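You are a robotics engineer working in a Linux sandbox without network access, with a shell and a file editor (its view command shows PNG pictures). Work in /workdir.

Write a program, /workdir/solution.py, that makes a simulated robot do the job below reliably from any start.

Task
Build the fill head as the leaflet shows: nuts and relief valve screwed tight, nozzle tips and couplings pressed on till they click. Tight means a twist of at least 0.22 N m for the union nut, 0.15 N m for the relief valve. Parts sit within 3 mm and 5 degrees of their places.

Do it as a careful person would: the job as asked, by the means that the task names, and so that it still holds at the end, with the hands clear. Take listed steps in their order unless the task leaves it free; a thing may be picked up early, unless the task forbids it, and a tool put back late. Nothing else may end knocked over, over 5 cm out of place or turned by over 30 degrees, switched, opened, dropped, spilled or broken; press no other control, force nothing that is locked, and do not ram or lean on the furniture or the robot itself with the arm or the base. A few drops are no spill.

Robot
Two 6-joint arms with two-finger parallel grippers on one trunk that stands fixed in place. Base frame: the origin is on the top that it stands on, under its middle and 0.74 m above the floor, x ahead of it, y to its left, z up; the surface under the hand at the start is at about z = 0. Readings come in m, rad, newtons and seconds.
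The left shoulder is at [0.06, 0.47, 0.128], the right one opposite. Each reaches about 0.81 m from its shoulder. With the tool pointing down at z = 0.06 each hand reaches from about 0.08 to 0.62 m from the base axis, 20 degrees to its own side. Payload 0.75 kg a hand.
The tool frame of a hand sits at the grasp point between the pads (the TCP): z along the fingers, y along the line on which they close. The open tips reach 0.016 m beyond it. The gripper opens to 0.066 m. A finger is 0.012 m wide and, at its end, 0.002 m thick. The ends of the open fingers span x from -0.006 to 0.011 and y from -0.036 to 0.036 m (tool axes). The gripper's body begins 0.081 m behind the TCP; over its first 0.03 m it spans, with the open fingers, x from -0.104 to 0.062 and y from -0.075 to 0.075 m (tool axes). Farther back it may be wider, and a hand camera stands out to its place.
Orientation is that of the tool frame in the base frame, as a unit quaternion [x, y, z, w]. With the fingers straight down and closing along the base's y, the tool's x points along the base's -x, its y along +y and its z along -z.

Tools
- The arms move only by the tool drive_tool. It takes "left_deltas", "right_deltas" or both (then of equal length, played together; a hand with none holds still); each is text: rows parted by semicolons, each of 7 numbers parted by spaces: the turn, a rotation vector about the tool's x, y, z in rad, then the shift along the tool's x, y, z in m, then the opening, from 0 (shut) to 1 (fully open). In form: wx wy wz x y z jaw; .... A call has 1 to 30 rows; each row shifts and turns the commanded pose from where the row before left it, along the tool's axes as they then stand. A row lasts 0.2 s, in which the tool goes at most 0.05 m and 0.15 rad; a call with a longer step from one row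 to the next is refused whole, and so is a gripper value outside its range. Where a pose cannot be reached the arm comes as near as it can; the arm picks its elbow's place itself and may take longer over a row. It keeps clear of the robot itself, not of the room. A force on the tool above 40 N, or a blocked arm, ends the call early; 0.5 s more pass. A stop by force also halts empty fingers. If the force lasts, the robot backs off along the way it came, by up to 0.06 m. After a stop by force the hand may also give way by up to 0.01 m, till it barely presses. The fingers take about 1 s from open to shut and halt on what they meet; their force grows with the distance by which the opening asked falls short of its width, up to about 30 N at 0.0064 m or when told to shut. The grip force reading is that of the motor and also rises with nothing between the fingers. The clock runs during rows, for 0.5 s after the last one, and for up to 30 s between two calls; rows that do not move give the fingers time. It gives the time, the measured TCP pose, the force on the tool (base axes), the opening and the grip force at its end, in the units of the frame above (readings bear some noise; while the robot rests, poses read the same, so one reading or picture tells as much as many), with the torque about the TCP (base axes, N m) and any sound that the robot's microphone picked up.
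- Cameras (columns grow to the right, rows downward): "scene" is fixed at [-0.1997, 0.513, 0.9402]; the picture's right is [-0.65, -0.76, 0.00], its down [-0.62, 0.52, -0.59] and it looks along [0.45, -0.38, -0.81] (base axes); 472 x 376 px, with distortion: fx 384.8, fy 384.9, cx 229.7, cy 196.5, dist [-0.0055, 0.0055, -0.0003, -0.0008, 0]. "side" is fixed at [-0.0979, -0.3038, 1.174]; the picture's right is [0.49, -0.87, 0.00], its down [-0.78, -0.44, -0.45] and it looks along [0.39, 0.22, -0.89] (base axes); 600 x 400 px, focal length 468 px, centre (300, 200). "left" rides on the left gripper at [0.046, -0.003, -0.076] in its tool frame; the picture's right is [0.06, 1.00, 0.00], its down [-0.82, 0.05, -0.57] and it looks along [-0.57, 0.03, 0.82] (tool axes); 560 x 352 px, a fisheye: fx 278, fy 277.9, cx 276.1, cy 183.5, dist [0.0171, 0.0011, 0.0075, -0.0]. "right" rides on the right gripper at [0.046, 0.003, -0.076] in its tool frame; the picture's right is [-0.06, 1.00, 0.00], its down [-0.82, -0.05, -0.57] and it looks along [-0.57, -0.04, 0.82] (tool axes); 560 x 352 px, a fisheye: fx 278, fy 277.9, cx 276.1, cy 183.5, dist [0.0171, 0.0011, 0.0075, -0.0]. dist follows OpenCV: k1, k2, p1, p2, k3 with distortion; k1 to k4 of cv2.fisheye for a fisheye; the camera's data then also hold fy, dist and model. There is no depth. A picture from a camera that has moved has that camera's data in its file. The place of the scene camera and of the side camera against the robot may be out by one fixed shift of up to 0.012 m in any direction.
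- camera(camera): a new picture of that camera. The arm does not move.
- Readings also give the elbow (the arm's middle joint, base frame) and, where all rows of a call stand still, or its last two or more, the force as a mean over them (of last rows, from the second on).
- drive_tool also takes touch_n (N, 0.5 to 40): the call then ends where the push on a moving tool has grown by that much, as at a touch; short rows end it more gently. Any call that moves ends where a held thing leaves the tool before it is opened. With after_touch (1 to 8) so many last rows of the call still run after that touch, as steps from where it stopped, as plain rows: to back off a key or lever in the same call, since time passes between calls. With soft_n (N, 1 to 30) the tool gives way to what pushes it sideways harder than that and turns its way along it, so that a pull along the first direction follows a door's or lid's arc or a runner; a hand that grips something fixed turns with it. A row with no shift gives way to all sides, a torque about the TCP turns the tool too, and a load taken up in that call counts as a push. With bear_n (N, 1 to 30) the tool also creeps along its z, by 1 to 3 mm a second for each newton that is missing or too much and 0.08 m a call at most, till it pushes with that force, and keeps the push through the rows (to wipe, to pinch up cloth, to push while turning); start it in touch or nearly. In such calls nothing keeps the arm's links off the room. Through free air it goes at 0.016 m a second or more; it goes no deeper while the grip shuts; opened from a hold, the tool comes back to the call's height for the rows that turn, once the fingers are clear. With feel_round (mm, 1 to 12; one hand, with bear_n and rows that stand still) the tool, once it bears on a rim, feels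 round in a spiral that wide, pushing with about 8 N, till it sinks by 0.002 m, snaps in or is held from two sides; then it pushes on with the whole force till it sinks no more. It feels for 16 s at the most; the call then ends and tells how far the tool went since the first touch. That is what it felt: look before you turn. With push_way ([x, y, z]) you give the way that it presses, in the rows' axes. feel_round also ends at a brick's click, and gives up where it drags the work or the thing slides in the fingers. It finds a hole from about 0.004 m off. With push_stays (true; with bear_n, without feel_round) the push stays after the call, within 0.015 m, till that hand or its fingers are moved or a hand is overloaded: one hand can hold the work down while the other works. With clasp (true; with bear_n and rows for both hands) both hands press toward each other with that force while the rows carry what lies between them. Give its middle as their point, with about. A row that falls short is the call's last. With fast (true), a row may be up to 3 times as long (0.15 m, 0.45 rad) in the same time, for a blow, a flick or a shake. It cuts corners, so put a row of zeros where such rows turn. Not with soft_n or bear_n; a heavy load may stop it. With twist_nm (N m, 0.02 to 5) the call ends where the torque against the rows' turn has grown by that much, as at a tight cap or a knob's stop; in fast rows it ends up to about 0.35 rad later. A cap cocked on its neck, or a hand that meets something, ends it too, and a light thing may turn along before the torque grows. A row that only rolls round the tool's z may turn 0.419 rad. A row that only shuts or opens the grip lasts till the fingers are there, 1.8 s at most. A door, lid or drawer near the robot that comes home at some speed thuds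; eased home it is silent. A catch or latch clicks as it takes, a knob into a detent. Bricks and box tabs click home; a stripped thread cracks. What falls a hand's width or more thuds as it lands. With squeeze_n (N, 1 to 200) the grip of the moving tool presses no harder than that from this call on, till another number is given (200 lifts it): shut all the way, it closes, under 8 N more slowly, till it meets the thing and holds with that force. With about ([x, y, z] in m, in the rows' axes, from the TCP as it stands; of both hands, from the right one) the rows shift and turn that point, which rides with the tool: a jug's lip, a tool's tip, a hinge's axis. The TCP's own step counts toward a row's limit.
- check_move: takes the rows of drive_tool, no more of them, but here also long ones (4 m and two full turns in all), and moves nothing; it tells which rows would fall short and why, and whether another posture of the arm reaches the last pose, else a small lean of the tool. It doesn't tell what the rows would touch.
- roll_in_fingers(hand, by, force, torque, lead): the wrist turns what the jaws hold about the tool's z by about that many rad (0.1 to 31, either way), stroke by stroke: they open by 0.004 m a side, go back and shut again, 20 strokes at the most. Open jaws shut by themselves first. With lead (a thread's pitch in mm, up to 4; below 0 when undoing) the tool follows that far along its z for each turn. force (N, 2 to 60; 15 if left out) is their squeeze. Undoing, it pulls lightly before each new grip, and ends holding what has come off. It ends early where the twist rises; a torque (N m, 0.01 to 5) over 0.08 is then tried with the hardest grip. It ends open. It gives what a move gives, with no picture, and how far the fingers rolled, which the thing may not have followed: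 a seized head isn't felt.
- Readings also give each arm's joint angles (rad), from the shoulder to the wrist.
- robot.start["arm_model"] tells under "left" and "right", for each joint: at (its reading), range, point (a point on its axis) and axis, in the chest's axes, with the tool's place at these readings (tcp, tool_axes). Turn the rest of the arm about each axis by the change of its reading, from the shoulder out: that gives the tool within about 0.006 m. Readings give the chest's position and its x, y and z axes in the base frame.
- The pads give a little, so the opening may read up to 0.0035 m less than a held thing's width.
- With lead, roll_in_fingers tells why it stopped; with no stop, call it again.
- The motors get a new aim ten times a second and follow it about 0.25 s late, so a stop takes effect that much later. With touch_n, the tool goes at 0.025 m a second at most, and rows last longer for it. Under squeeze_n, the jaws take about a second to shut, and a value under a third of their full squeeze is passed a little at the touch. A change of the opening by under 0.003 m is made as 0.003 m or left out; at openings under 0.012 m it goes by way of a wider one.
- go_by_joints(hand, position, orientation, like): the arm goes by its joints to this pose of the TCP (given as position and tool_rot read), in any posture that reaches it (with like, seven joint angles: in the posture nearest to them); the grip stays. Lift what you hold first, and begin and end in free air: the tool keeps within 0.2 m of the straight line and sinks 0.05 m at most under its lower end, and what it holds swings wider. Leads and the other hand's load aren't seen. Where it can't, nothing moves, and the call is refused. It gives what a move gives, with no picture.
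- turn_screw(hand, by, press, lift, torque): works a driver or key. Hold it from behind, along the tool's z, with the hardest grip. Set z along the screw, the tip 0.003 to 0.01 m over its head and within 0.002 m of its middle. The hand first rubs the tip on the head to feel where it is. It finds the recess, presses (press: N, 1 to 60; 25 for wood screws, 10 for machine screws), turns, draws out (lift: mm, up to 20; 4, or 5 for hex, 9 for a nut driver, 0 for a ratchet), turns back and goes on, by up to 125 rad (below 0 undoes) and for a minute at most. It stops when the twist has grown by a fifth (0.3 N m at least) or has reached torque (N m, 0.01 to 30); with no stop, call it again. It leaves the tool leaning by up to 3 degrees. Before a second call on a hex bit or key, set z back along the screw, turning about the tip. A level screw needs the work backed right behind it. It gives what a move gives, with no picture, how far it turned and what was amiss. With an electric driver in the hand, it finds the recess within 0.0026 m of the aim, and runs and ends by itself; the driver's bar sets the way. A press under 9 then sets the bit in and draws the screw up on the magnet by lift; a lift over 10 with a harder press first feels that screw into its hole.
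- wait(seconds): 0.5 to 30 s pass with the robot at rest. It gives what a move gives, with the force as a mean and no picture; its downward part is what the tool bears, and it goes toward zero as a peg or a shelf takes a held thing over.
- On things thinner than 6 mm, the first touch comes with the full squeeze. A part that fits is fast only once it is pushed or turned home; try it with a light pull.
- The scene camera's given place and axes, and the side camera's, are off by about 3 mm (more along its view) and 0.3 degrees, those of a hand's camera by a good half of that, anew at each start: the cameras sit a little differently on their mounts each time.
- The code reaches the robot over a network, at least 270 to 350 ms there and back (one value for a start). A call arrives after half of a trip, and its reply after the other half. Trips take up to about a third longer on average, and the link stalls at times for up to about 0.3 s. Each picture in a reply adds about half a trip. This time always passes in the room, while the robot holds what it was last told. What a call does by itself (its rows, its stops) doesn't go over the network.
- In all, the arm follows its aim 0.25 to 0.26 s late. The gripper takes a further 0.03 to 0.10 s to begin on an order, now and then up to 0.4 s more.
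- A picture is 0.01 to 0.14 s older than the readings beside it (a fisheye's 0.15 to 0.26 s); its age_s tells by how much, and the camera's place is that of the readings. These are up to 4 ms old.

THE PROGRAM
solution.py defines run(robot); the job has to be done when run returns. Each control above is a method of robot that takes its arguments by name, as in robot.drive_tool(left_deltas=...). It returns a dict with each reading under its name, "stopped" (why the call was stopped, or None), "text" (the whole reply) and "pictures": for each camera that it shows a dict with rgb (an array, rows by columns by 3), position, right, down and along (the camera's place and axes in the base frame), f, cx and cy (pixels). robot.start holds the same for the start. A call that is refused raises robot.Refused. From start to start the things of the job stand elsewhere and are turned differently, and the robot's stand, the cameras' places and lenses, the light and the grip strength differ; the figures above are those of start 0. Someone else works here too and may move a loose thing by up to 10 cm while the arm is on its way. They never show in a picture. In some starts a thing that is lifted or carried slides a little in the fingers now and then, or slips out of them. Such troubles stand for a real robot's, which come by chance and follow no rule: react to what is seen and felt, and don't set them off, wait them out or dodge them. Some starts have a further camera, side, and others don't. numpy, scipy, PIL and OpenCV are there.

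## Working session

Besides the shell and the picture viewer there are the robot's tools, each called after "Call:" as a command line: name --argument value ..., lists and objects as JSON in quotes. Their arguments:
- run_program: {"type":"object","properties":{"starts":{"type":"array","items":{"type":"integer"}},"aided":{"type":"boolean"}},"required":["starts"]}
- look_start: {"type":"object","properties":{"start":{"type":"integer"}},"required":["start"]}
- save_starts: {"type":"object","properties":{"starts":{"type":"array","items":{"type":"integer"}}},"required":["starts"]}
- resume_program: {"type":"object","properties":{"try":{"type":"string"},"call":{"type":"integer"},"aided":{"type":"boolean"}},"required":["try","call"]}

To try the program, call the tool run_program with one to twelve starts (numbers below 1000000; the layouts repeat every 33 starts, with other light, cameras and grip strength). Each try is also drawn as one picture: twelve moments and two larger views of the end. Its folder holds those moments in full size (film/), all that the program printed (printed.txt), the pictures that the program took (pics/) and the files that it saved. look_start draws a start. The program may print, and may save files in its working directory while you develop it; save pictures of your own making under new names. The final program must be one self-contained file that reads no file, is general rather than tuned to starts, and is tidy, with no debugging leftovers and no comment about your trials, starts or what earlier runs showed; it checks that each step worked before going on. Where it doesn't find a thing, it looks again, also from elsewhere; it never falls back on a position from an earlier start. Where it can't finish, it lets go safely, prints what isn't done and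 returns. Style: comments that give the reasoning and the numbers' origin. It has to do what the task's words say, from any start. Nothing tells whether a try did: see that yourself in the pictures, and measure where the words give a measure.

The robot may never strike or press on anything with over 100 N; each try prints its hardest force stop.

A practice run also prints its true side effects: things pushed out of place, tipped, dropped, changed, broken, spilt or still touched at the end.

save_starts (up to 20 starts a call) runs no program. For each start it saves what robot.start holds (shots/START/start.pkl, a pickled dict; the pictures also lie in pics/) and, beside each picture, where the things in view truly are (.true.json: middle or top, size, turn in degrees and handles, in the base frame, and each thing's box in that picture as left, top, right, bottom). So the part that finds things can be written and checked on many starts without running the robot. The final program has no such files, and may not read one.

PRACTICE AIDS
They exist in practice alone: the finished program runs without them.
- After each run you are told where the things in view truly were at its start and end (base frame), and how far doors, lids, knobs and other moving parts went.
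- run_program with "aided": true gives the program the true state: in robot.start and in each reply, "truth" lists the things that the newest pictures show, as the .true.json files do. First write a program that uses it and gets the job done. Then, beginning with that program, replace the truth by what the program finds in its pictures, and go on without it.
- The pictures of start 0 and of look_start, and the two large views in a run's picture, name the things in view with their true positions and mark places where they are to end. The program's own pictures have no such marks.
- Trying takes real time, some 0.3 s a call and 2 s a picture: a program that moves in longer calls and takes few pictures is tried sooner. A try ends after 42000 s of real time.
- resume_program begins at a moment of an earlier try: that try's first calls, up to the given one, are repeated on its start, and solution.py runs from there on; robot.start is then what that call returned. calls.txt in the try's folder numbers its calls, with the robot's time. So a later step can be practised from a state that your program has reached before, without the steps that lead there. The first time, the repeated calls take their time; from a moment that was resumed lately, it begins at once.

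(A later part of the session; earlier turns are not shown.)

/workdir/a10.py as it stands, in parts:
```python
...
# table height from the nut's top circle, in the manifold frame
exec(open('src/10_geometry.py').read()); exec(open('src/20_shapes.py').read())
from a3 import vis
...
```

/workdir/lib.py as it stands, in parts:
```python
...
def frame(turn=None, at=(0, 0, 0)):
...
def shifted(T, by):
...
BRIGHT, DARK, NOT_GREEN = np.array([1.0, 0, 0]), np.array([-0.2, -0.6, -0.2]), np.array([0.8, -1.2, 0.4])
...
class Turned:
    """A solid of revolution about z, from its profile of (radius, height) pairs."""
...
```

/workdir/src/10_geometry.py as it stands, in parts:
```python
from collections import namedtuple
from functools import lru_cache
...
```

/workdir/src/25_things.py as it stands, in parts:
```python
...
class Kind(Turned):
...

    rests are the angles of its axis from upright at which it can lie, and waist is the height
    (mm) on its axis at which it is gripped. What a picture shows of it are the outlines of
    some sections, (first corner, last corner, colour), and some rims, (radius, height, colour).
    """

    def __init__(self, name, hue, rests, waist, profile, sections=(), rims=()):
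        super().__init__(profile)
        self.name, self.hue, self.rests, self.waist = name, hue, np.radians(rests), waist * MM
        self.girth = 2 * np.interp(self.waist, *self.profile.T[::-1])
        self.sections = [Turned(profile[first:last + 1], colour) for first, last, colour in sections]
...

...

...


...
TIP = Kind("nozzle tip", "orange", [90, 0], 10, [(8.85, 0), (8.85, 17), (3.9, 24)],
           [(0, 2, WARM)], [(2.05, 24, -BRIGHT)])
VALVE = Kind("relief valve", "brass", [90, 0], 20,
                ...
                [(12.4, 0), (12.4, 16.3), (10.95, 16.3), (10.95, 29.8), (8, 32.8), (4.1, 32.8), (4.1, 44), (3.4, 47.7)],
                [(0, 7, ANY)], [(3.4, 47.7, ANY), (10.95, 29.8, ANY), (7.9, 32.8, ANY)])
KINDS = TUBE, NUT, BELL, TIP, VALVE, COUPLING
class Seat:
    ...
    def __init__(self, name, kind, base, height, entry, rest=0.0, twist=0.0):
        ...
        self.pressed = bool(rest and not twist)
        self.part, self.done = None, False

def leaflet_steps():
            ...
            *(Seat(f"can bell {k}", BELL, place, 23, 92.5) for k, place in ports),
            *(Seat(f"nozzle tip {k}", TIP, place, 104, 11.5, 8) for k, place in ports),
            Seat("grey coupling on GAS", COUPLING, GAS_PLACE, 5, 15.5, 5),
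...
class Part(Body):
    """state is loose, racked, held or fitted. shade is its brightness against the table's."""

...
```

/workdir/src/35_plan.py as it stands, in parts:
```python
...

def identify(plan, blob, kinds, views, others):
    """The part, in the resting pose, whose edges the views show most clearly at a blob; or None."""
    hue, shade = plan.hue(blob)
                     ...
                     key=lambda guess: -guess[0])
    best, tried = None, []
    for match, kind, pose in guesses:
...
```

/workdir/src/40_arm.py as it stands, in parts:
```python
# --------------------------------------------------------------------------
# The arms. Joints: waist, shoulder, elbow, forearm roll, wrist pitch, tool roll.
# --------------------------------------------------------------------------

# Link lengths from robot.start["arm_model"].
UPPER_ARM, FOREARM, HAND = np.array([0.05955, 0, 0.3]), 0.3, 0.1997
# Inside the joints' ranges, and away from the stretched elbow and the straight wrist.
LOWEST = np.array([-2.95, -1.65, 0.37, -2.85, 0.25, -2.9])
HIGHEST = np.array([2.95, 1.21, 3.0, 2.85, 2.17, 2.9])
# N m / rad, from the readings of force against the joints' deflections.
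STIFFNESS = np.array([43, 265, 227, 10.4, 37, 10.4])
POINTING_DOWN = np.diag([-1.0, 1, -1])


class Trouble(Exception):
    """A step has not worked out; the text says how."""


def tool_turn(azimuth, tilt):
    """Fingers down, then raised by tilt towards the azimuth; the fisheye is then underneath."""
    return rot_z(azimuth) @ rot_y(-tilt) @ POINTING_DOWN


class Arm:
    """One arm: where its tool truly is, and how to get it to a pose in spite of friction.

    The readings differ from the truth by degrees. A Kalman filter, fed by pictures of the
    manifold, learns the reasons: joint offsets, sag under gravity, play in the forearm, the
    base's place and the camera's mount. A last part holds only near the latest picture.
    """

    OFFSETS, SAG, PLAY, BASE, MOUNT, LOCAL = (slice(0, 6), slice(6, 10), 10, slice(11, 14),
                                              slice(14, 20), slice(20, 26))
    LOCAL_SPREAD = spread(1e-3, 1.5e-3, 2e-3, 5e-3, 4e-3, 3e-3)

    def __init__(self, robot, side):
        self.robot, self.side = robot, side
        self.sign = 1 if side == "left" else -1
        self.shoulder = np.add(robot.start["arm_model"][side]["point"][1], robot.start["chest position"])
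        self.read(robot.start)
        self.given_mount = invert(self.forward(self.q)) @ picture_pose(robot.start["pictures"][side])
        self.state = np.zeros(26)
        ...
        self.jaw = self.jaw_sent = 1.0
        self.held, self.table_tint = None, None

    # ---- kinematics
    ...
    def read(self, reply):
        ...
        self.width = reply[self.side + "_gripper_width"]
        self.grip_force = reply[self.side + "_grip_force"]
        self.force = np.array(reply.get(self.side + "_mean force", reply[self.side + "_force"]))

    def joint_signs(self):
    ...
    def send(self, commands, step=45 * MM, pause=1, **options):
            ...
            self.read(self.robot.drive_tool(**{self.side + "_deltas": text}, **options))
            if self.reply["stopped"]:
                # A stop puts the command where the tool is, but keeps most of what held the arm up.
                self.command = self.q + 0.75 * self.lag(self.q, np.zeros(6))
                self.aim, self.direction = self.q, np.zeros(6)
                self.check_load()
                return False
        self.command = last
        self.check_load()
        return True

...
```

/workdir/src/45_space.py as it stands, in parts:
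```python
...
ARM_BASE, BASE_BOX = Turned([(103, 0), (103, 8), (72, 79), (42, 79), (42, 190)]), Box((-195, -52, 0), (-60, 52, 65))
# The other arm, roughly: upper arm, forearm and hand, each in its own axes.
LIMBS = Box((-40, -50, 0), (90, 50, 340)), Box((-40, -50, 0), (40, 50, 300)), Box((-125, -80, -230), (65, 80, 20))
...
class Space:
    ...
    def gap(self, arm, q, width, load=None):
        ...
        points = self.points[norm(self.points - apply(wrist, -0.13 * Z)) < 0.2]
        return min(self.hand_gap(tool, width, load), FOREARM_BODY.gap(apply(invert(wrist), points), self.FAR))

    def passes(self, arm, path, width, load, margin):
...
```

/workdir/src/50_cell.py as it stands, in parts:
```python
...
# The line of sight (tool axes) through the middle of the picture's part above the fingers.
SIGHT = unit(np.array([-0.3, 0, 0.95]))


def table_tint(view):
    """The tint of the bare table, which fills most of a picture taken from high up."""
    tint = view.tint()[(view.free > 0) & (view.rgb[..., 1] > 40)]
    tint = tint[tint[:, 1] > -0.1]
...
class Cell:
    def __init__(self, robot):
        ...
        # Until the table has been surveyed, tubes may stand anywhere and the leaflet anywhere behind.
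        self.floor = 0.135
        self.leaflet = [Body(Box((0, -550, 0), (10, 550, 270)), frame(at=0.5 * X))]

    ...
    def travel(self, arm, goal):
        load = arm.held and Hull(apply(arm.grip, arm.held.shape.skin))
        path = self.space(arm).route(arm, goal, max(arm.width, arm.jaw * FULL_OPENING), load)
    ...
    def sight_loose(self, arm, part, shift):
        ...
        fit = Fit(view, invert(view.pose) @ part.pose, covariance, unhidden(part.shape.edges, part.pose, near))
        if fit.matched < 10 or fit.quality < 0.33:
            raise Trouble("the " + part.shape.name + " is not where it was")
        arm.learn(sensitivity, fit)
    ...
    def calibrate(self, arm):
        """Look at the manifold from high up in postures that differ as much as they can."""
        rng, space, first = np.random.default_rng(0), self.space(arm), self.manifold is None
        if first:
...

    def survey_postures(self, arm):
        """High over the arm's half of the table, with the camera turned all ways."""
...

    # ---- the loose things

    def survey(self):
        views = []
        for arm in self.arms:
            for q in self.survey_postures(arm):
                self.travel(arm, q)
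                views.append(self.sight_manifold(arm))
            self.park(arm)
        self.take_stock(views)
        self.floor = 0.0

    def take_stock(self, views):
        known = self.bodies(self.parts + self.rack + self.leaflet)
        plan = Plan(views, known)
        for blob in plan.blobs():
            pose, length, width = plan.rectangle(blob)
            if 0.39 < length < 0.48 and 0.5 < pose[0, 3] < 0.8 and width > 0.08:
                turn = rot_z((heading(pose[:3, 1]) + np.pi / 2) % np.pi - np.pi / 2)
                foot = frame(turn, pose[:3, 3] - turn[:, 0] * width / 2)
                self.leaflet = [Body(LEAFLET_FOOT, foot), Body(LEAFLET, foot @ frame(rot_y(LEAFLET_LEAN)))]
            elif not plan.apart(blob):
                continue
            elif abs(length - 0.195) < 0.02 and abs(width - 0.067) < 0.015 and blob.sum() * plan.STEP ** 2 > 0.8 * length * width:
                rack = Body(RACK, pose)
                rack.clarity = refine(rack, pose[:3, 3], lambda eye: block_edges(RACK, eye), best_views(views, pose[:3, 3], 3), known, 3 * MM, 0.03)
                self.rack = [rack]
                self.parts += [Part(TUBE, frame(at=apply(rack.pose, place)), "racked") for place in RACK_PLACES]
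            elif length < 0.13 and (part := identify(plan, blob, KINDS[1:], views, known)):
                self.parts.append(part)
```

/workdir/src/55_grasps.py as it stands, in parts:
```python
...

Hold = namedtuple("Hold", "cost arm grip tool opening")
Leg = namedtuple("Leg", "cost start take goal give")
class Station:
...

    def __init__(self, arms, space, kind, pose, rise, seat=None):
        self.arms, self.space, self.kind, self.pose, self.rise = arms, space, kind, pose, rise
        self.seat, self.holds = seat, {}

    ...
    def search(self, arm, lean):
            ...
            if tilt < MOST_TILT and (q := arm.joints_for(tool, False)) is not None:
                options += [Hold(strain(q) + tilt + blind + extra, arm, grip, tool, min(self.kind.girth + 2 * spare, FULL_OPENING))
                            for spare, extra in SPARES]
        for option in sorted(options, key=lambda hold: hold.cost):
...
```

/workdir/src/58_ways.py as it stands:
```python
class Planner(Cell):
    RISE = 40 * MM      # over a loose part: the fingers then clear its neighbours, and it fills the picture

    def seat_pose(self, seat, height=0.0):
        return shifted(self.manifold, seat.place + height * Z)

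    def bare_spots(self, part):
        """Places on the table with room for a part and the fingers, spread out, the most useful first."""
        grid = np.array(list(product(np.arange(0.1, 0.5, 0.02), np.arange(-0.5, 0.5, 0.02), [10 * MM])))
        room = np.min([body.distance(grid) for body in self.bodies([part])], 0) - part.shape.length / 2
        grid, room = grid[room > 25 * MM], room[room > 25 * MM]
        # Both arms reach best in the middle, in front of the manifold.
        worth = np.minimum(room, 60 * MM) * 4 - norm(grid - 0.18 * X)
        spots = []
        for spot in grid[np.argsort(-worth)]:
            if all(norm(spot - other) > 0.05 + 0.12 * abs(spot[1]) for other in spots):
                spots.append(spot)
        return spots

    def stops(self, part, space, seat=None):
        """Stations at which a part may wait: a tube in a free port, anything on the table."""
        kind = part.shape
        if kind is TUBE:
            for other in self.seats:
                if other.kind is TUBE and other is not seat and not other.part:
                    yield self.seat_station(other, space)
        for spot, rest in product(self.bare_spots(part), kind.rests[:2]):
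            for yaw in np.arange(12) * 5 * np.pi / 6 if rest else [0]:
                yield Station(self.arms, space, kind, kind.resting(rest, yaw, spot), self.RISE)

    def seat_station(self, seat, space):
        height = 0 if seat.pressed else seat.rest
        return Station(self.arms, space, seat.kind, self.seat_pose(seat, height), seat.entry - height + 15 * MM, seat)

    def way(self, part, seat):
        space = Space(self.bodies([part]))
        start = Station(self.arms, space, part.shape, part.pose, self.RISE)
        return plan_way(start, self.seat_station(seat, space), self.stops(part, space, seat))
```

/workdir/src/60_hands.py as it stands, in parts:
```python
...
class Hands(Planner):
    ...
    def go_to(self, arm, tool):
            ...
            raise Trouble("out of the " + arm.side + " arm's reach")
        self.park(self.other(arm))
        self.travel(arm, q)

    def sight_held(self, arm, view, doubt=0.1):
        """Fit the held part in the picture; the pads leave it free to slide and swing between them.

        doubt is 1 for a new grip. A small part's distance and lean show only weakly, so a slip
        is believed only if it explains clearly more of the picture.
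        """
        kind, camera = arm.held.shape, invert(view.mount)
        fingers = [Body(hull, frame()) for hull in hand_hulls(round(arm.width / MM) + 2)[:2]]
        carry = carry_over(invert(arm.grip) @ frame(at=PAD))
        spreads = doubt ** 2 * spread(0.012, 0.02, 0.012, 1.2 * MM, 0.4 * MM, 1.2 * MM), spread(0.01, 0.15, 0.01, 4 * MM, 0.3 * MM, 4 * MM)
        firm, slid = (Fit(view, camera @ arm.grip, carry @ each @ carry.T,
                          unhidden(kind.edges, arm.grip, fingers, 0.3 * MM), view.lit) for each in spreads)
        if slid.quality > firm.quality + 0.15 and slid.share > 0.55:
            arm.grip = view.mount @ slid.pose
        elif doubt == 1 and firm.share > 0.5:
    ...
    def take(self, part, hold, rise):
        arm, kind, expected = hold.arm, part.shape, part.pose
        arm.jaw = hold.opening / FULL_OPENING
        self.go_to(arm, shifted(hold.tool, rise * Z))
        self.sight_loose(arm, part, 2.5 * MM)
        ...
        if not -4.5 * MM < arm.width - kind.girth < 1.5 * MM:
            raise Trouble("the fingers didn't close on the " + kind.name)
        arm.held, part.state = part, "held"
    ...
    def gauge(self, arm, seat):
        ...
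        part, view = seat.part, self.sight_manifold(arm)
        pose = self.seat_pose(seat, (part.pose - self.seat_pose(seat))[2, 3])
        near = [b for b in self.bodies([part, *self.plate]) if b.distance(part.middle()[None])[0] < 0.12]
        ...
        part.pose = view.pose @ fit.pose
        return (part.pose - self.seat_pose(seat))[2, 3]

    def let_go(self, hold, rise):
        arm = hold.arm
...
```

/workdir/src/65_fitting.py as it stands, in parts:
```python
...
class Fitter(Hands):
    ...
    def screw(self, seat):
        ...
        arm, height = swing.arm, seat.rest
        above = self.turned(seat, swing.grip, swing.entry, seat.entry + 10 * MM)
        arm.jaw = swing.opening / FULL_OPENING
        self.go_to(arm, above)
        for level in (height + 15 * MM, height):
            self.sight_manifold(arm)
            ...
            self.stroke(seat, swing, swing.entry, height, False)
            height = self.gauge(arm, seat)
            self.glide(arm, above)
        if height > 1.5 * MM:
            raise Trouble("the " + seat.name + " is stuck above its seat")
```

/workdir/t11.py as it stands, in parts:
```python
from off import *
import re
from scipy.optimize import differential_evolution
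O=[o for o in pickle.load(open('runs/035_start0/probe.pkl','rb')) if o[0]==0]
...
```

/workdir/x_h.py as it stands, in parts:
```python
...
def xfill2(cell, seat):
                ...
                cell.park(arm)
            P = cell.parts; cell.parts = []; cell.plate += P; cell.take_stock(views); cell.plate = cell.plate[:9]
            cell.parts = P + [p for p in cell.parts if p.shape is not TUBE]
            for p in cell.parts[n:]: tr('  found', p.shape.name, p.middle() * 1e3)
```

```bash
cd /workdir; cat > t12.py <<'E'
from off import *
O=[o for o in pickle.load(open('runs/035_start0/probe.pkl','rb')) if o[0]==0]
c=load('033_start0',773); R=c.arms[1]
y=np.array(['short: row' in o[5] for o in O])
base=R.shoulder*[1,1,0]
F=np.array([shifted(R.forward(o[2]),-base) for o in O])
for r in (116,120,124):
  for h in (70,76,82,88):
    S=Space([Body(Turned([(r,0),(r,h)]),frame())],-1)
    g=np.array([S.hand_gap(T,0.04) for T in F])*1e3
    print(r,h,'refused top',np.sort(g[y])[-4:].round(1),'ok low',np.sort(g[~y])[:6].round(1))
E
python t12.py; cat old_press.py; python - <<'E'
import cv2,pickle,numpy as np,util
ims=[]
for s in range(33):
    st=pickle.load(open(f'/workdir/shots/{s}/start.pkl','rb')); p=st['pictures']['scene']
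    R=np.array([p['right'],p['down'],p['along']]); x,y=np.meshgrid(np.linspace(.45,.15,90),np.linspace(.33,-.33,198),indexing='ij')
    P=(np.stack([x,y,0*x+.045],-1)-p['position'])@R.T; u=P[...,0]/P[...,2]*p['f']+p['cx']; v=P[...,1]/P[...,2]*p['f']+p['cy']
    im=cv2.remap(p['rgb'],u.astype('f4'),v.astype('f4'),cv2.INTER_CUBIC); im=cv2.resize(im,None,fx=1.3,fy=1.3,interpolation=cv2.INTER_CUBIC); cv2.putText(im,str(s),(2,14),0,.5,(255,255,0),1); ims.append(im)
util.save('m',util.grid(ims,6))
E
```

```text
116 70 refused top [5.2 7.2 7.4 8.6] ok low [1.1 2.5 4.  6.  7.6 8.3]
116 76 refused top [2.7 3.4 4.  4.4] ok low [-1.  -0.8 -0.7  2.4  5.7  7. ]
116 82 refused top [1.3 1.7 2.  2.3] ok low [-6.  -3.9 -2.1 -0.5  5.4  5.5]
116 88 refused top [0.6 1.3 1.6 1.8] ok low [-8.8 -7.2 -3.4 -3.   1.4  2.1]
120 70 refused top [3.7 3.9 4.8 5.2] ok low [-2.6  1.8  2.8  3.4  4.4  4.7]
120 76 refused top [0.7 1.4 2.8 3.1] ok low [-4.4 -3.2 -0.5  3.1  3.7  3.9]
120 82 refused top [-0.6 -0.4  1.1  3.2] ok low [-8.1 -5.6 -3.8  1.2  2.1  2.8]
120 88 refused top [-1.4 -1.2 -0.6  3.2] ok low [-8.1 -7.3 -7.  -3.9  1.6  2.4]
124 70 refused top [2.3 2.9 5.1 7. ] ok low [-6.2  0.4  1.   1.1  2.1  2.4]
124 76 refused top [0.7 1.4 2.8 7.1] ok low [-8.4 -4.   0.3  0.4  0.5  0.6]
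124 82 refused top [-1.2 -1.2  1.3  7.2] ok low [-9.1 -8.  -4.7 -1.2 -1.1 -0.9]
124 88 refused top [-2.7 -1.3 -1.2  7.3] ok low [-10.9 -10.4  -9.7  -4.8  -2.5  -1.1]
import numpy as np, pickle, time
from scipy.spatial.transform import Rotation as Rot
DOWN=np.array([[-1,0,0],[0,1,0],[0,0,-1.]])
def rz(a): c,s=np.cos(a),np.sin(a); return np.array([[c,-s,0],[s,c,0],[0,0,1.]])
def ry(a): c,s=np.cos(a),np.sin(a); return np.array([[c,0,s],[0,1,0],[-s,0,c]])
def rx(a): c,s=np.cos(a),np.sin(a); return np.array([[1,0,0],[0,c,-s],[0,s,c]])
SH={'left':np.array([0.06,0.47,0.128]),'right':np.array([0.06,-0.47,0.128])}
UP=np.array([0.05955,0,0.3]); FORE=0.3; HAND=0.1997
def qread(o,n):
    q=np.array(o[n+'_joint angles'])[[0,1,3,4,5,6]]
    return q*([-1,1,1,-1,1,-1] if n=='left' else 1)
def fk(n,q):
    R1=rz(q[0])@ry(q[1]); e=SH[n]+R1@UP
    R2=R1@ry(q[2]); w=e+R2[:,2]*FORE
    R=R2@rz(q[3])@ry(q[4])@rz(q[5])
    return w+R[:,2]*HAND,R
def jac(n,q):
    R0=rz(q[0]); R1=R0@ry(q[1]); e=SH[n]+R1@UP
    R2=R1@ry(q[2]); w=e+R2[:,2]*FORE; R3=R2@rz(q[3]); R4=R3@ry(q[4]); p=w+R4[:,2]*HAND
    ax=[np.array([0,0,1.]),R0[:,1],R0[:,1],R2[:,2],R3[:,1],R4[:,2]]; pt=[SH[n],SH[n],e,w,w,w]
    return np.array([np.r_[np.cross(a,p-c),a] for a,c in zip(ax,pt)]).T
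def ik(n,p,R,near=None):
    w=p-R[:,2]*HAND-SH[n]; q0=np.arctan2(w[1],w[0]); r=np.hypot(w[0],w[1]); d=np.linalg.norm(w)
    L=np.linalg.norm(UP); b=np.arctan2(UP[0],UP[2])
    c=(d*d-L*L-FORE**2)/(2*L*FORE)
    if abs(c)>1: return None
    e=np.arccos(c); q1=np.arctan2(r,w[2])-np.arctan2(FORE*np.sin(e),L+FORE*c)-b; q2=e+b
    M=(rz(q0)@ry(q1+q2)).T@R
    q4=np.arccos(np.clip(M[2,2],-1,1)); q3=np.arctan2(M[1,2],M[0,2]); q5=np.arctan2(M[2,1],-M[2,0])
    return np.array([q0,q1,q2,q3,q4,q5])
class Arm:
    def __init__(s,robot,name,log):
        s.r=robot; s.n=name; s.log=log; s.take(robot.start); s.p=s.mp.copy(); s.R=s.mR.copy(); s.jaw=1.0; s.qc=ik(name,s.p,s.R)
    def take(s,o):
        s.o=o; s.mp=np.array(o[s.n+'_position']); s.mR=Rot.from_quat(o[s.n+'_tool_rot']).as_matrix(); s.q=ik(s.n,s.mp,s.mR)
    def goq(s,q,jaw=None,hold=0,v=0.04,w=0.12,**kw):
        jaw=s.jaw if jaw is None else jaw
        p,R=fk(s.n,q); n=1
        while True:
            rows=[]; pc,Rc=s.p,s.R
            for i in range(1,n+1):
                pn,Rn=fk(s.n,s.qc+(q-s.qc)*i/n)
                rows.append(np.r_[Rot.from_matrix(Rc.T@Rn).as_rotvec(),Rc.T@(pn-pc),jaw]); pc,Rc=pn,Rn
            if max(np.linalg.norm(r[:3]) for r in rows)<w and max(np.linalg.norm(r[3:6]) for r in rows)<v: break
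            n+=1
        rows+=[[0]*6+[jaw]]*hold
        for i in range(0,len(rows),30):
            o=s.r.drive_tool(**{s.n+'_deltas':';'.join(' '.join('%.7f'%x for x in r) for r in rows[i:i+30])},**kw)
        s.p=p; s.R=R; s.jaw=jaw; s.qc=np.array(q); s.take(o)
        s.log.append(dict(kind='move',arm=s.n,qc=s.qc,n=len(rows),o={k:v for k,v in o.items() if k!='truth'}))
        if o['stopped'] or not o['text'].startswith('t:'): print(o['stopped'],o['text'][:300])
        return o
    def go(s,p,R,**kw):
        q=ik(s.n,np.array(p,float),R)
        if q is None: print('no ik',p); return None
        return s.goq(q,**kw)
    def shot(s,c=None,tag=''):
        o=s.r.camera(camera=c or s.n); s.log.append(dict(kind='pic',arm=s.n,cam=c or s.n,pic=o['pictures'][c or s.n],o=s.o,qc=s.qc,truth=o.get('truth'),tag=tag)); return o
def run(robot):
    log=[]; rng=np.random.default_rng(2)
    np.set_printoptions(precision=1,suppress=True,linewidth=200)
    for n,sg in (('right',-1),('left',1)):
        a=Arm(robot,n,log)
        a.go([0.3,sg*0.4,0.25],DOWN)
        o=robot.go_by_joints(hand=n,position=list(a.p),orientation=list(Rot.from_matrix(a.R).as_quat())); a.take(o); k=0
        while k<14:
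            p=np.array([rng.uniform(0.2,0.42),sg*rng.uniform(-0.05,0.5),rng.uniform(0.18,0.22)]); az=np.arctan2(p[1]-sg*0.47,p[0]-0.06)
            R=rz(az+rng.uniform(-.6,.6))@ry(-rng.uniform(-0.2,1.1))@DOWN; q=ik(n,p,R)
            if q is None or q[2]<0.35 or q[2]>2.7 or abs(q[4])<0.4 or abs(q[3])>1.4 or q[4]>2.1 or q[1]<-1: continue
            k+=1; a.goq(q,hold=2)
            for j in range(4): a.goq(q+rng.normal(0,0.025,6),hold=2)
        if n=='left': break
        az=np.arctan2(0.47-0.2,0.25); R=rz(az)@DOWN
        a.go([0.3,-0.2,0.15],R,jaw=0.); a.go([0.3,-0.2,0.075],R)
        def show(t):
            o=a.o; q=a.q; print(t,'p',a.mp*1e3,'q-qc',(q-a.qc)*1e3,'F',o[n+'_force'],'tau',np.round(jac(n,q).T@np.r_[o[n+'_force'],o[n+'_moment']],2).tolist(),o['stopped'])
        for z in np.arange(0.065,-0.02,-0.008): a.go([0.3,-0.2,z],R,hold=1); show(round(z*1e3))
        a.go([0.3,-0.2,0.1],R,hold=1); show('up')
        a.go([0.3,-0.2,0.0],R,touch_n=4); show('touch'); print(a.o['text'][:400])
        a.goq(a.qc,hold=1); show('stay')
        a.go([0.3,-0.2,0.05],R,hold=1); show('up50')
        a.go([0.3,-0.2,0.2],R,jaw=1.); a.go([0.3,-0.47,0.25],DOWN)
    pickle.dump(log,open('log.pkl','wb'))
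```

View /workdir/v/m.png

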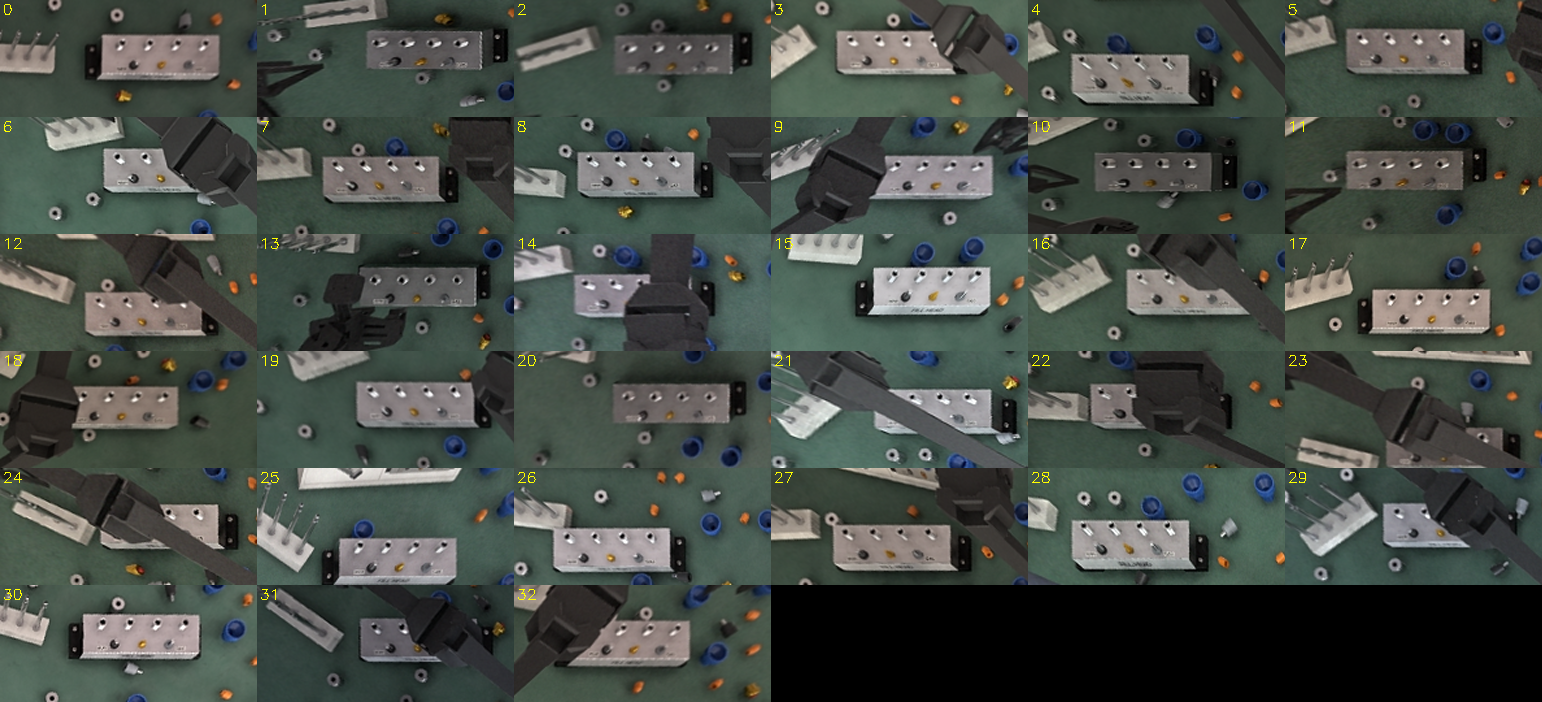

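```bash
cd /workdir; python - <<'E'
import re
def sub(f,a,b,n=1):
    t=open(f).read(); assert t.count(a)>=1,(f,a); open(f,'w').write(t.replace(a,b) if n==0 else t.replace(a,b,n))
sub('src/10_geometry.py','from collections import namedtuple','import re\nfrom collections import Counter, namedtuple')
# ---- things
sub('src/25_things.py','''    rests are the angles of its axis from upright at which it can lie, and waist is the height
    (mm) on its axis at which it is gripped. What a picture shows of it are the outlines of
    some sections, (first corner, last corner, colour), and some rims, (radius, height, colour).
    """

    def __init__(self, name, hue, rests, waist, profile, sections=(), rims=()):
        super().__init__(profile)
        self.name, self.hue, self.rests, self.waist = name, hue, np.radians(rests), waist * MM
''','''    rests are the angles of its axis from upright at which it can lie. waist is the height (mm)
    on its axis at which it is gripped, and shoulder that at which fingertips can press on it.
    What a picture shows of it are the outlines of some sections, (first corner, last corner,
    colour), and some rims, (radius, height, colour).
    """

    def __init__(self, name, hue, rests, waist, profile, sections=(), rims=(), shoulder=0):
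        super().__init__(profile)
        self.name, self.hue, self.rests = name, hue, np.radians(rests)
        self.waist, self.shoulder = waist * MM, shoulder * MM
''')
sub('src/25_things.py','[(0, 2, WARM)], [(2.05, 24, -BRIGHT)])','[(0, 2, WARM)], [(2.05, 24, -BRIGHT)], shoulder=21)')
sub('src/25_things.py','(7.9, 32.8, ANY)])','(7.9, 32.8, ANY)], shoulder=32.8)')
sub('src/25_things.py','self.part, self.done = None, False','self.part, self.begun, self.done = None, False, False')
sub('src/25_things.py','TIP, place, 104, 11.5, 8)','TIP, place, 105, 10.5, 7)')
sub('src/25_things.py','state is loose, racked, held or fitted.','state is loose, held, fitted or lost.')
# ---- arm
sub('src/40_arm.py','''        self.read(robot.start)
''','''        self.clicked = False
        self.read(robot.start)
''')
sub('src/40_arm.py','''        self.held, self.table_tint = None, None
''','''        self.held = self.grip = self.table_tint = None
        # The pose from which the hand last went down to its work, and its opening there.
        self.above, self.opening = None, FULL_OPENING
''')
sub('src/40_arm.py','''        self.grip_force = reply[self.side + "_grip_force"]
        self.force = np.array(reply.get(self.side + "_mean force", reply[self.side + "_force"]))
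''','''        self.clicked |= bool(re.search("heard:.*(snap|click)", reply.get("text", "")))
''')
sub('src/40_arm.py','''            if self.reply["stopped"]:
''','''            barred = "out of reach" in self.reply["text"]
            if barred or self.reply["stopped"]:
''')
sub('src/40_arm.py','''                self.check_load()
                return False
''','''                self.check_load()
                if barred:
                    raise Trouble("the " + self.side + " arm would meet the robot's own body")
                return False
''')
# ---- space
sub('src/45_space.py','''# The other arm, roughly''','''# The robot keeps its hand, as read, out of this cylinder round the arm's base (probed with check_move).
KEEP_OUT = Turned([(120, 0), (120, 78)])
# The other arm, roughly''')
sub('src/45_space.py','''        return min(self.hand_gap(tool, width, load), FOREARM_BODY.gap(apply(invert(wrist), points), self.FAR))
''','''        gaps = [self.hand_gap(tool, width, load), FOREARM_BODY.gap(apply(invert(wrist), points), self.FAR)]
        if norm((tool[:3, 3] - arm.shoulder)[:2]) < 0.3 and tool[2, 3] < 0.14:
            barred = apply(invert(arm.forward(q)), KEEP_OUT.skin + arm.shoulder * [1, 1, 0])
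            gaps += [hull.gap(barred, self.FAR) for hull in hand_hulls(round(width / MM))]
        return min(gaps)
''')
# ---- plan
sub('src/35_plan.py','''def identify(plan, blob, kinds, views, others):
    """The part, in the resting pose, whose edges the views show most clearly at a blob; or None."""''','''def clarity(body, views, others, shift=2.5 * MM):
    """How clearly, from 0 to 1, the views show a part or the rack about where it is thought to be."""
    if body.shape is RACK:
        middle = body.pose[:3, 3]
        return refine(body, middle, lambda eye: block_edges(RACK, eye), best_views(views, middle, 3), others, shift, 0.03)
    return refine(body, body.middle(), body.shape.edges, best_views(views, body.middle(), 2), others, shift, 0.15)


def identify(plan, blob, kinds, views, others):
    """The parts of these kinds, in resting poses, that a blob may be; each with its clarity."""''')
t=open('src/35_plan.py').read(); i=t.index('    best, tried = None, []')
open('src/35_plan.py','w').write(t[:i]+'''    parts = []
    for match, kind, pose in guesses:
        if match < max(0.4, guesses[0][0] - 0.15) or len(parts) == 5:
            break
        if not any(kind is other.shape and pose[:3, 2] @ other.pose[:3, 2] > 0.92 for other in parts):
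            parts.append(Part(kind, pose, shade=shade))
    return [(clarity(part, views, others), part) for part in parts]
''')
# ---- cell
t=open('src/50_cell.py').read(); i=t.index('    def survey_postures')
open('src/50_cell.py','w').write(t[:i]+'''    # ---- the loose things

    def survey_postures(self, arm, scatter):
        """High over the arm's half of the table, with the camera turned all ways."""
        stations, space = [(0.24, 0.20), (0.38, 0.16), (0.42, 0.36), (0.41, 0.56), (0.28, 0.62), (0.28, 0.40)], self.space(arm)
        for k, (x, y) in enumerate(stations):
            at = np.array([x, y * arm.sign, 0.23]) + scatter * self.rng.uniform(-1, 1, 3) * [0.05, 0.1, 0]
            for roll in np.array([-2.1, 0, 2.1])[::(-1) ** k] + scatter * self.rng.uniform(-0.7, 0.7):
                for tilt in (-0.15, 0, 0.15):
                    q = arm.joints_for(frame(tool_turn(heading(at - arm.shoulder) + roll, tilt), at))
                    if q is not None and space.gap(arm, q, FULL_OPENING) > 20 * MM:
                        yield q
                        break

    def missing(self):
        """The kinds of part of which fewer are known than the leaflet needs."""
        return list(Counter(seat.kind for seat in self.seats) - Counter(part.shape for part in self.parts))

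    def survey(self):
        """Look the table over; while parts are missing, again from other places."""
        views, self.floor = [], UNSEEN_HEIGHT
        for attempt in range(3):
            for arm in self.arms:
                arm.jaw = 1.0
                for q in self.survey_postures(arm, attempt > 0):
                    self.travel(arm, q)
                    views.append(self.sight_manifold(arm))
                self.park(arm)
            self.take_stock(views)
            if not self.missing():
                break
        self.floor = 0.0

    def take_stock(self, views):
        """Keep what is still seen in its place, and look for the rest where the table isn't bare."""
        self.rack = [rack for rack in self.rack if clarity(rack, views, self.bodies(), 1.5 * MM) > CLEAR]
        self.parts = [part for part in self.parts if part.state == "fitted"
                      or part.state == "loose" and clarity(part, views, self.bodies(), 1.5 * MM) > CLEAR]
        known = self.bodies(self.leaflet)
        plan, found = Plan(views, known), []
        for blob in plan.blobs():
            pose, length, width = plan.rectangle(blob)
            if 0.39 < length < 0.48 and 0.5 < pose[0, 3] < 0.8 and width > 0.08:
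                turn = rot_z((heading(pose[:3, 1]) + np.pi / 2) % np.pi - np.pi / 2)
                foot = frame(turn, pose[:3, 3] - turn[:, 0] * width / 2)
                self.leaflet = [Body(LEAFLET_FOOT, foot), Body(LEAFLET, foot @ frame(rot_y(LEAFLET_LEAN)))]
            elif not plan.apart(blob):
                continue
            elif abs(length - 0.195) < 0.02 and abs(width - 0.067) < 0.015 and blob.sum() * plan.STEP ** 2 > 0.8 * length * width:
                self.rack = [Body(RACK, pose)]
                clarity(self.rack[0], views, known, 3 * MM)
            elif length < 0.13:
                found += identify(plan, blob, self.missing(), views, known)
        for rack, place in product(self.rack, RACK_PLACES):
            tube = Part(TUBE, frame(at=apply(rack.pose, place)))
            found.append((clarity(tube, views, known + self.rack, 1 * MM), tube))
        for value, part in sorted(found, key=lambda each: -each[0]):
            vacant = all(norm(part.middle() - other.middle()) > 15 * MM for other in self.parts)
            if value > CLEAR and vacant and part.shape in self.missing():
                self.parts.append(part)
''')
sub('src/50_cell.py','''        self.floor = 0.135
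''','''        self.floor, self.rng = UNSEEN_HEIGHT, np.random.default_rng(0)
''')
sub('src/50_cell.py','''SIGHT = unit(np.array([-0.3, 0, 0.95]))
''','''SIGHT = unit(np.array([-0.3, 0, 0.95]))
# The tallest loose things, the tubes in their rack, stay below this.
UNSEEN_HEIGHT = 135 * MM
# A thing is there if it shows with this clarity; the bare table gives about half of it.
CLEAR = 0.3
''')
sub('src/50_cell.py','''        if fit.matched < 10 or fit.quality < 0.33:
''','''        if fit.matched < 10 or fit.quality < CLEAR:
            part.state = "lost"
''')
sub('src/50_cell.py','rng, space, first = np.random.default_rng(0), self.space(arm)','rng, space, first = self.rng, self.space(arm)')
# ---- grasps
sub('src/55_grasps.py','"cost arm grip tool opening"','"cost arm lean grip tool opening"')
sub('src/55_grasps.py','''    def __init__(self, arms, space, kind, pose, rise, seat=None):
        self.arms, self.space, self.kind, self.pose, self.rise = arms, space, kind, pose, rise
''','''    def __init__(self, planner, space, kind, pose, rise, seat=None):
        self.arms, self.failures = planner.arms, planner.failures
        self.space, self.kind, self.pose, self.rise = space, kind, pose, rise
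''')
sub('src/55_grasps.py','''                options += [Hold(strain(q) + tilt + blind + extra, arm, grip, tool, min(self.kind.girth + 2 * spare, FULL_OPENING))
''','''                cost = strain(q) + tilt + blind + self.failures[self.kind, arm, lean]
                options += [Hold(cost + extra, arm, lean, grip, tool, min(self.kind.girth + 2 * spare, FULL_OPENING))
''')
open('src/58_ways.py','w').write('''class Planner(Cell):
    RISE = 40 * MM      # over a loose part: the fingers then clear its neighbours, and it fills the picture

    def __init__(self, robot):
        super().__init__(robot)
        # How often a grip (kind, arm, lean) has come to nothing; it costs that much more.
        self.failures = Counter()

    def seat_pose(self, seat, height=0.0):
        return shifted(self.manifold, seat.place + height * Z)

    def bare_spots(self, part):
        """Places on the table with room for a part and the fingers, spread out, the most useful first."""
        grid = np.array(list(product(np.arange(0.1, 0.5, 0.02), np.arange(-0.5, 0.5, 0.02), [10 * MM])))
        room = np.min([body.distance(grid) for body in self.bodies([part])], 0) - part.shape.length / 2
        grid, room = grid[room > 25 * MM], room[room > 25 * MM]
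        # Both arms reach best in the middle, in front of the manifold.
        worth = np.minimum(room, 60 * MM) * 4 - norm(grid - 0.18 * X)
        spots = []
        for spot in grid[np.argsort(-worth)]:
            if all(norm(spot - other) > 0.05 + 0.12 * abs(spot[1]) for other in spots):
                spots.append(spot)
        return spots

    def stops(self, part, space, rests, seat=None):
        """Stations at which a part may wait: a tube in a free port, anything on the table."""
        kind = part.shape
        for other in self.seats if kind is TUBE else ():
            if other.kind is TUBE and other is not seat and all(
                    norm(each.pose - self.seat_pose(other))[:3].max() > 0.02 for each in self.parts if each.state != "held"):
                yield self.seat_station(other, space)
        for spot, rest in product(self.bare_spots(part), rests):
            for yaw in np.arange(12) * 5 * np.pi / 6 if rest else [0]:
                yield Station(self, space, kind, kind.resting(rest, yaw, spot), self.RISE)

    def seat_station(self, seat, space):
        height = 0 if seat.pressed else seat.rest
        return Station(self, space, seat.kind, self.seat_pose(seat, height), seat.entry - height + 15 * MM, seat)

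    def way(self, part, seat):
        space = Space(self.bodies([part]))
        start = Station(self, space, part.shape, part.pose, self.RISE)
        return plan_way(start, self.seat_station(seat, space), self.stops(part, space, part.shape.rests[:2], seat))

    def candidates(self, seat):
        """The loose parts that may go on a seat, the nearest first."""
        parts = [part for part in self.parts if part.shape is seat.kind and part.state == "loose"]
        if seat.kind is COUPLING:
            # The grey one goes on first, and is told by being the brighter of the two.
            return [] if COUPLING in self.missing() else [max(parts, key=lambda part: part.shade)]
        return sorted(parts, key=lambda part: norm(part.middle() - self.seat_pose(seat)[:3, 3]))
''')
# ---- hands
sub('src/60_hands.py','''        self.park(self.other(arm))
        self.travel(arm, q)
''','''        self.park(self.other(arm))
        self.travel(arm, q)
        arm.above = tool

    def open_to(self, arm, opening):
        """Have the fingers open this wide before the next move, and whenever they have to back out."""
        arm.opening, arm.jaw = opening, opening / FULL_OPENING

    def back_out(self, arm):
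        """Go straight up to the height from which the hand came down."""
        if not arm.held and arm.width < arm.opening - 2 * MM:
            arm.set_jaw(arm.opening)
        if arm.above is not None:
            above, arm.above, tool = arm.above, None, arm.tool()
            straight = shifted(tool, max(above[2, 3] - tool[2, 3], 0) * Z)
            self.glide(arm, straight if self.line(arm, tool, straight) else above)
''')
sub('src/60_hands.py','''        arm.jaw = hold.opening / FULL_OPENING
        self.go_to(arm, shifted(hold.tool, rise * Z))''','''        self.open_to(arm, hold.opening)
        self.go_to(arm, shifted(hold.tool, rise * Z))''')
sub('src/60_hands.py','''            raise Trouble("the fingers didn't close on the " + kind.name)''','''            part.state = "lost"
            raise Trouble("the fingers didn't close on the " + kind.name)''')
t=open('src/60_hands.py').read(); i=t.index('    def let_go')
open('src/60_hands.py','w').write(t[:i]+'''    def let_go(self, hold, state):
        arm, part = hold.arm, hold.arm.held
        part.pose, part.state, arm.held = arm.tool() @ arm.grip, state, None
        arm.opening = hold.opening
        arm.set_jaw(hold.opening)
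        return part

    def lay_down(self, hold, station):
        arm = hold.arm
        self.go_to(arm, self.over(hold, station.rise))
        self.sight_held(arm, self.sight_manifold(arm))
        self.glide(arm, self.over(hold, 4 * MM))
        self.sink(hold, -1 * MM)
        part = self.let_go(hold, "loose")
        self.back_out(arm)
        part.pose = station.pose
        self.sight_loose(arm, part, 4 * MM)

    def insert(self, hold, station):
        """Bring the held part down on its seat, as far as it goes without force."""
        arm, seat = hold.arm, station.seat
        floor = (self.seat_pose(seat) - station.pose)[2, 3]
        self.go_to(arm, self.over(hold, station.rise))
        seat.begun = True
        for attempt in range(7):
            aside = rot_z(attempt * 2.2) @ X * 1.3 * MM * (attempt > 1)
            self.hover(hold, floor + seat.entry + 5 * MM, aside)
            if self.sink(hold, max(floor + seat.rest, 0), aside):
                return
        raise Trouble("the " + seat.name + " doesn't go on")

    def put_down(self, hold, station):
        """Leave the held part at a stop."""
        if not station.seat:
            return self.lay_down(hold, station)
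        self.insert(hold, station)
        self.let_go(hold, "loose").pose = station.pose
        self.back_out(hold.arm)
''')
sub('src/50_cell.py','''        load = arm.held and''','''        arm.above = None
        load = arm.held and''')
sub('src/65_fitting.py','''        above = self.turned(seat, swing.grip, swing.entry, seat.entry + 10 * MM)
        arm.jaw = swing.opening / FULL_OPENING
        self.go_to(arm, above)
''','''        self.open_to(arm, swing.opening)
        self.go_to(arm, self.turned(seat, swing.grip, swing.entry, seat.entry + 10 * MM))
''')
sub('src/65_fitting.py','''            height = self.gauge(arm, seat)
            self.glide(arm, above)
        if height > 1.5 * MM:
            raise Trouble("the " + seat.name + " is stuck above its seat")
''','''        self.check_seated(arm, seat)
        self.back_out(arm)

    def check_seated(self, arm, seat):
        # Heights are gauged to about 0.5 mm, and the task allows 3 mm.
        if self.gauge(arm, seat) > 2 * MM:
            raise Trouble("the " + seat.name + " is stuck above its seat")

    def push(self, arm, home, point):
        """Press down with a point of the tool, harder and harder, till the part clicks home (True).

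        home is the tool's pose with the part seated. The joints are sent ahead by what they will
        give, so the push stays straight; it ends below the robot's own stop at 40 N.
        """
        for force in range(6, 40, 3):
            height = -arm.miss(home, point)[2]
            q = arm.joints_for(shifted(home, (height - 1 * MM) * Z))
            if arm.clicked or q is None or height < -3 * MM:
                break
            if not arm.follow([q], free=False, load=force * arm.yielding(q, point)):
                break
        self.glide(arm, shifted(home, -arm.miss(home, point)[2] * Z), free=False)
        return arm.clicked

    def best_hold(self, seat, cost):
        station = self.seat_station(seat, Space(self.bodies([seat.part])))
        holds = [hold for arm, lean in product(self.arms, LEANS) if (hold := station.hold(arm, lean))]
        if not holds:
            raise Trouble("no hand can get at the " + seat.name)
        return min(holds, key=cost), station

    def press(self, seat):
        """Press a part home with the fingertips on its shoulder, where they can't slide off it."""
        hold, _ = self.best_hold(seat, lambda hold: hold.cost + 10 * abs(hold.lean))
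        arm, tips = hold.arm, PAD + 6 * MM * Z
        home = shifted(hold.tool, self.seat_pose(seat, seat.kind.shoulder)[:3, 3] - apply(hold.tool, tips))
        self.open_to(arm, 12 * MM)
        self.go_to(arm, shifted(home, 40 * MM * Z))
        near = shifted(home, (seat.rest + seat.kind.length - seat.kind.shoulder + 3 * MM) * Z)
        for _ in range(2):
            self.sight_manifold(arm)
            self.glide(arm, near)
        arm.home_in(near, tips)
        self.glide(arm, shifted(home, seat.rest * Z), step=7 * MM, free=False)
        arm.clicked = False
        clicked = self.push(arm, home, tips)
        self.back_out(arm)
        if not clicked and not (self.inspect(seat) and self.seat_height(seat) < 1.5 * MM):
            raise Trouble("the " + seat.name + " doesn't click home")

    def inspect(self, seat):
        """Whether a look from close by shows a part on this seat."""
        hold, station = self.best_hold(seat, lambda hold: hold.cost)
        seat.part = seat.part or Part(seat.kind, self.seat_pose(seat, seat.rest), "fitted")
        self.open_to(hold.arm, hold.opening)
        self.go_to(hold.arm, shifted(hold.tool, (station.rise + 15 * MM) * Z))
        self.sight_manifold(hold.arm)
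        self.glide(hold.arm, shifted(hold.tool, 10 * MM * Z))
        try:
            self.gauge(hold.arm, seat)
        except Trouble:
            seat.part.state, seat.part = "lost", None
        self.back_out(hold.arm)
        if seat.part and seat.part not in self.parts:
            self.parts.append(seat.part)
        return seat.part is not None
''')
sub('src/60_hands.py','''        pose = self.seat_pose(seat, (part.pose - self.seat_pose(seat))[2, 3])''','''        pose = self.seat_pose(seat, self.seat_height(seat))''')
sub('src/60_hands.py','''        return (part.pose - self.seat_pose(seat))[2, 3]
''','''        return self.seat_height(seat)

    def seat_height(self, seat):
        return (seat.part.pose - self.seat_pose(seat))[2, 3]
''')
open('src/70_job.py','w').write('''# --------------------------------------------------------------------------
# The job.
# --------------------------------------------------------------------------

class Job(Fitter):
    ATTEMPTS = 8

    def get_ready(self):
        for arm in self.arms:
            arm.synchronise()
        self.park(self.arms[1])
        for arm in self.arms:
            self.calibrate(arm)
            self.park(arm)
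        self.survey()

    def bring(self, seat):
        """Bring a part to the seat, planning anew wherever it has been set down on the way."""
        for _ in range(5):
            part, way = next(((part, way) for part in self.candidates(seat) if (way := self.way(part, seat))), (None, None))
            if not way:
                raise Trouble("there is no " + seat.kind.name + " that a hand can bring")
            _, start, take, goal, give = way[0]
            try:
                self.take(part, take, start.rise)
                if goal.seat is seat:
                    return self.fit(give, goal)
                self.put_down(give, goal)
            except Trouble:
                self.failures[part.shape, take.arm, take.lean] += 1
                raise
        raise Trouble("the " + seat.kind.name + " gets no nearer to its seat")

    def fit(self, hold, station):
        arm, seat = hold.arm, station.seat
        arm.clicked = False
        self.insert(hold, station)
        seat.done = seat.pressed and self.push(arm, self.over(hold, 0), arm.grip[:3, 3])
        seat.part = self.let_go(hold, "fitted")
        if seat.done:
            seat.part.pose = self.seat_pose(seat)
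        elif not seat.rest:
            self.check_seated(arm, seat)
            seat.done = True
        self.back_out(arm)

    def step(self, seat):
        if not seat.part:
            self.bring(seat)
        if not seat.done:
            (self.press if seat.pressed else self.screw)(seat)
        seat.done = True

    def clear_hands(self):
        """Get both hands out of the work and empty, setting down what they hold."""
        for arm in self.arms:
            self.back_out(arm)
            if arm.held:
                lean = np.arctan2(arm.grip[0, 2], -arm.grip[2, 2])
                stops = self.stops(arm.held, Space(self.bodies([arm.held])), [*arm.held.shape.rests, 0])
                stop = next((stop for stop in stops if stop.hold(arm, lean)), None)
                if not stop:
                    raise Trouble("no place to set the " + arm.held.shape.name + " down")
                self.put_down(stop.hold(arm, lean), stop)

    def recover(self, seat):
        """Find out how things stand after a step has gone wrong."""
        self.clear_hands()
        self.parts = [part for part in self.parts if part.state != "lost"]
        if not (seat.begun and (seat.part or seat.kind in self.missing()) and self.inspect(seat)):
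            seat.begun = False
            self.survey()

    def assemble(self):
        for seat in self.seats:
            for attempt in range(self.ATTEMPTS):
                try:
                    if attempt:
                        self.recover(seat)
                    self.step(seat)
                    break
                except Trouble as trouble:
                    print(f"{seat.name}: {trouble}")
            else:
                return

    def finish(self):
        for _ in range(3):
            try:
                self.clear_hands()
                for arm in self.arms:
                    self.park(arm)
                return
            except Trouble as trouble:
                print(trouble)


def run(robot):
    job = Job(robot)
    try:
        job.get_ready()
        job.assemble()
    except (Trouble, robot.Refused) as trouble:
        print(trouble)
    job.finish()
    left = [seat.name for seat in job.seats if not seat.done]
    print("Not done: " + ", ".join(left) if left else "The fill head is complete.")
''')
E
cat dv.py | head -30
```

```text
from lib import *
import pickle,util,time,sys
np.set_printoptions(linewidth=200,suppress=True,precision=2)
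def mkview(e):
    rgb=cv2.imdecode(e['png'],1)
    v=View(dict(rgb=rgb,f=e['focal'][0],fy=e['focal'][1],cx=e['centre'][0],cy=e['centre'][1],dist=e['bend'][:-1][::-1]),e['pose'],e['mount'],e['width'],e.get('tint'))
    v.e=e; return v
def dots(im,uv,c,r=0,k=1):
    for p in uv:
        p=(int(round((p[0]+.5)*k-.5)),int(round((p[1]+.5)*k-.5))); cv2.circle(im,p,r,c,-1)
    return im
def rect(v,o,ex,ey,xr,yr,k=6,ticks=True):
    """picture resampled on the plane o+x*ex+y*ey (mm ranges), k px/mm, y up"""
    x,y=np.meshgrid(np.arange(xr[0],xr[1],1/k),np.arange(yr[1],yr[0],-1/k))
    uv=v.pixels(o+(x[...,None]*ex+y[...,None]*ey)*1e-3).astype(np.float32)
    im=np.clip(cv2.remap(v.rgb,uv,None,cv2.INTER_CUBIC),0,255).astype(np.uint8)
    if ticks:
        for a in range(-200,200,5):
            for b in range(-200,200,5):
                u,w=int((a-xr[0])*k),int((yr[1]-b)*k)
                if 0<=u<im.shape[1]-1 and 0<=w<im.shape[0]-1: im[w:w+2,u:u+2]=(255,0,255) if a%10 or b%10 else (255,255,0) if a and b else (255,0,0)
    return im
```

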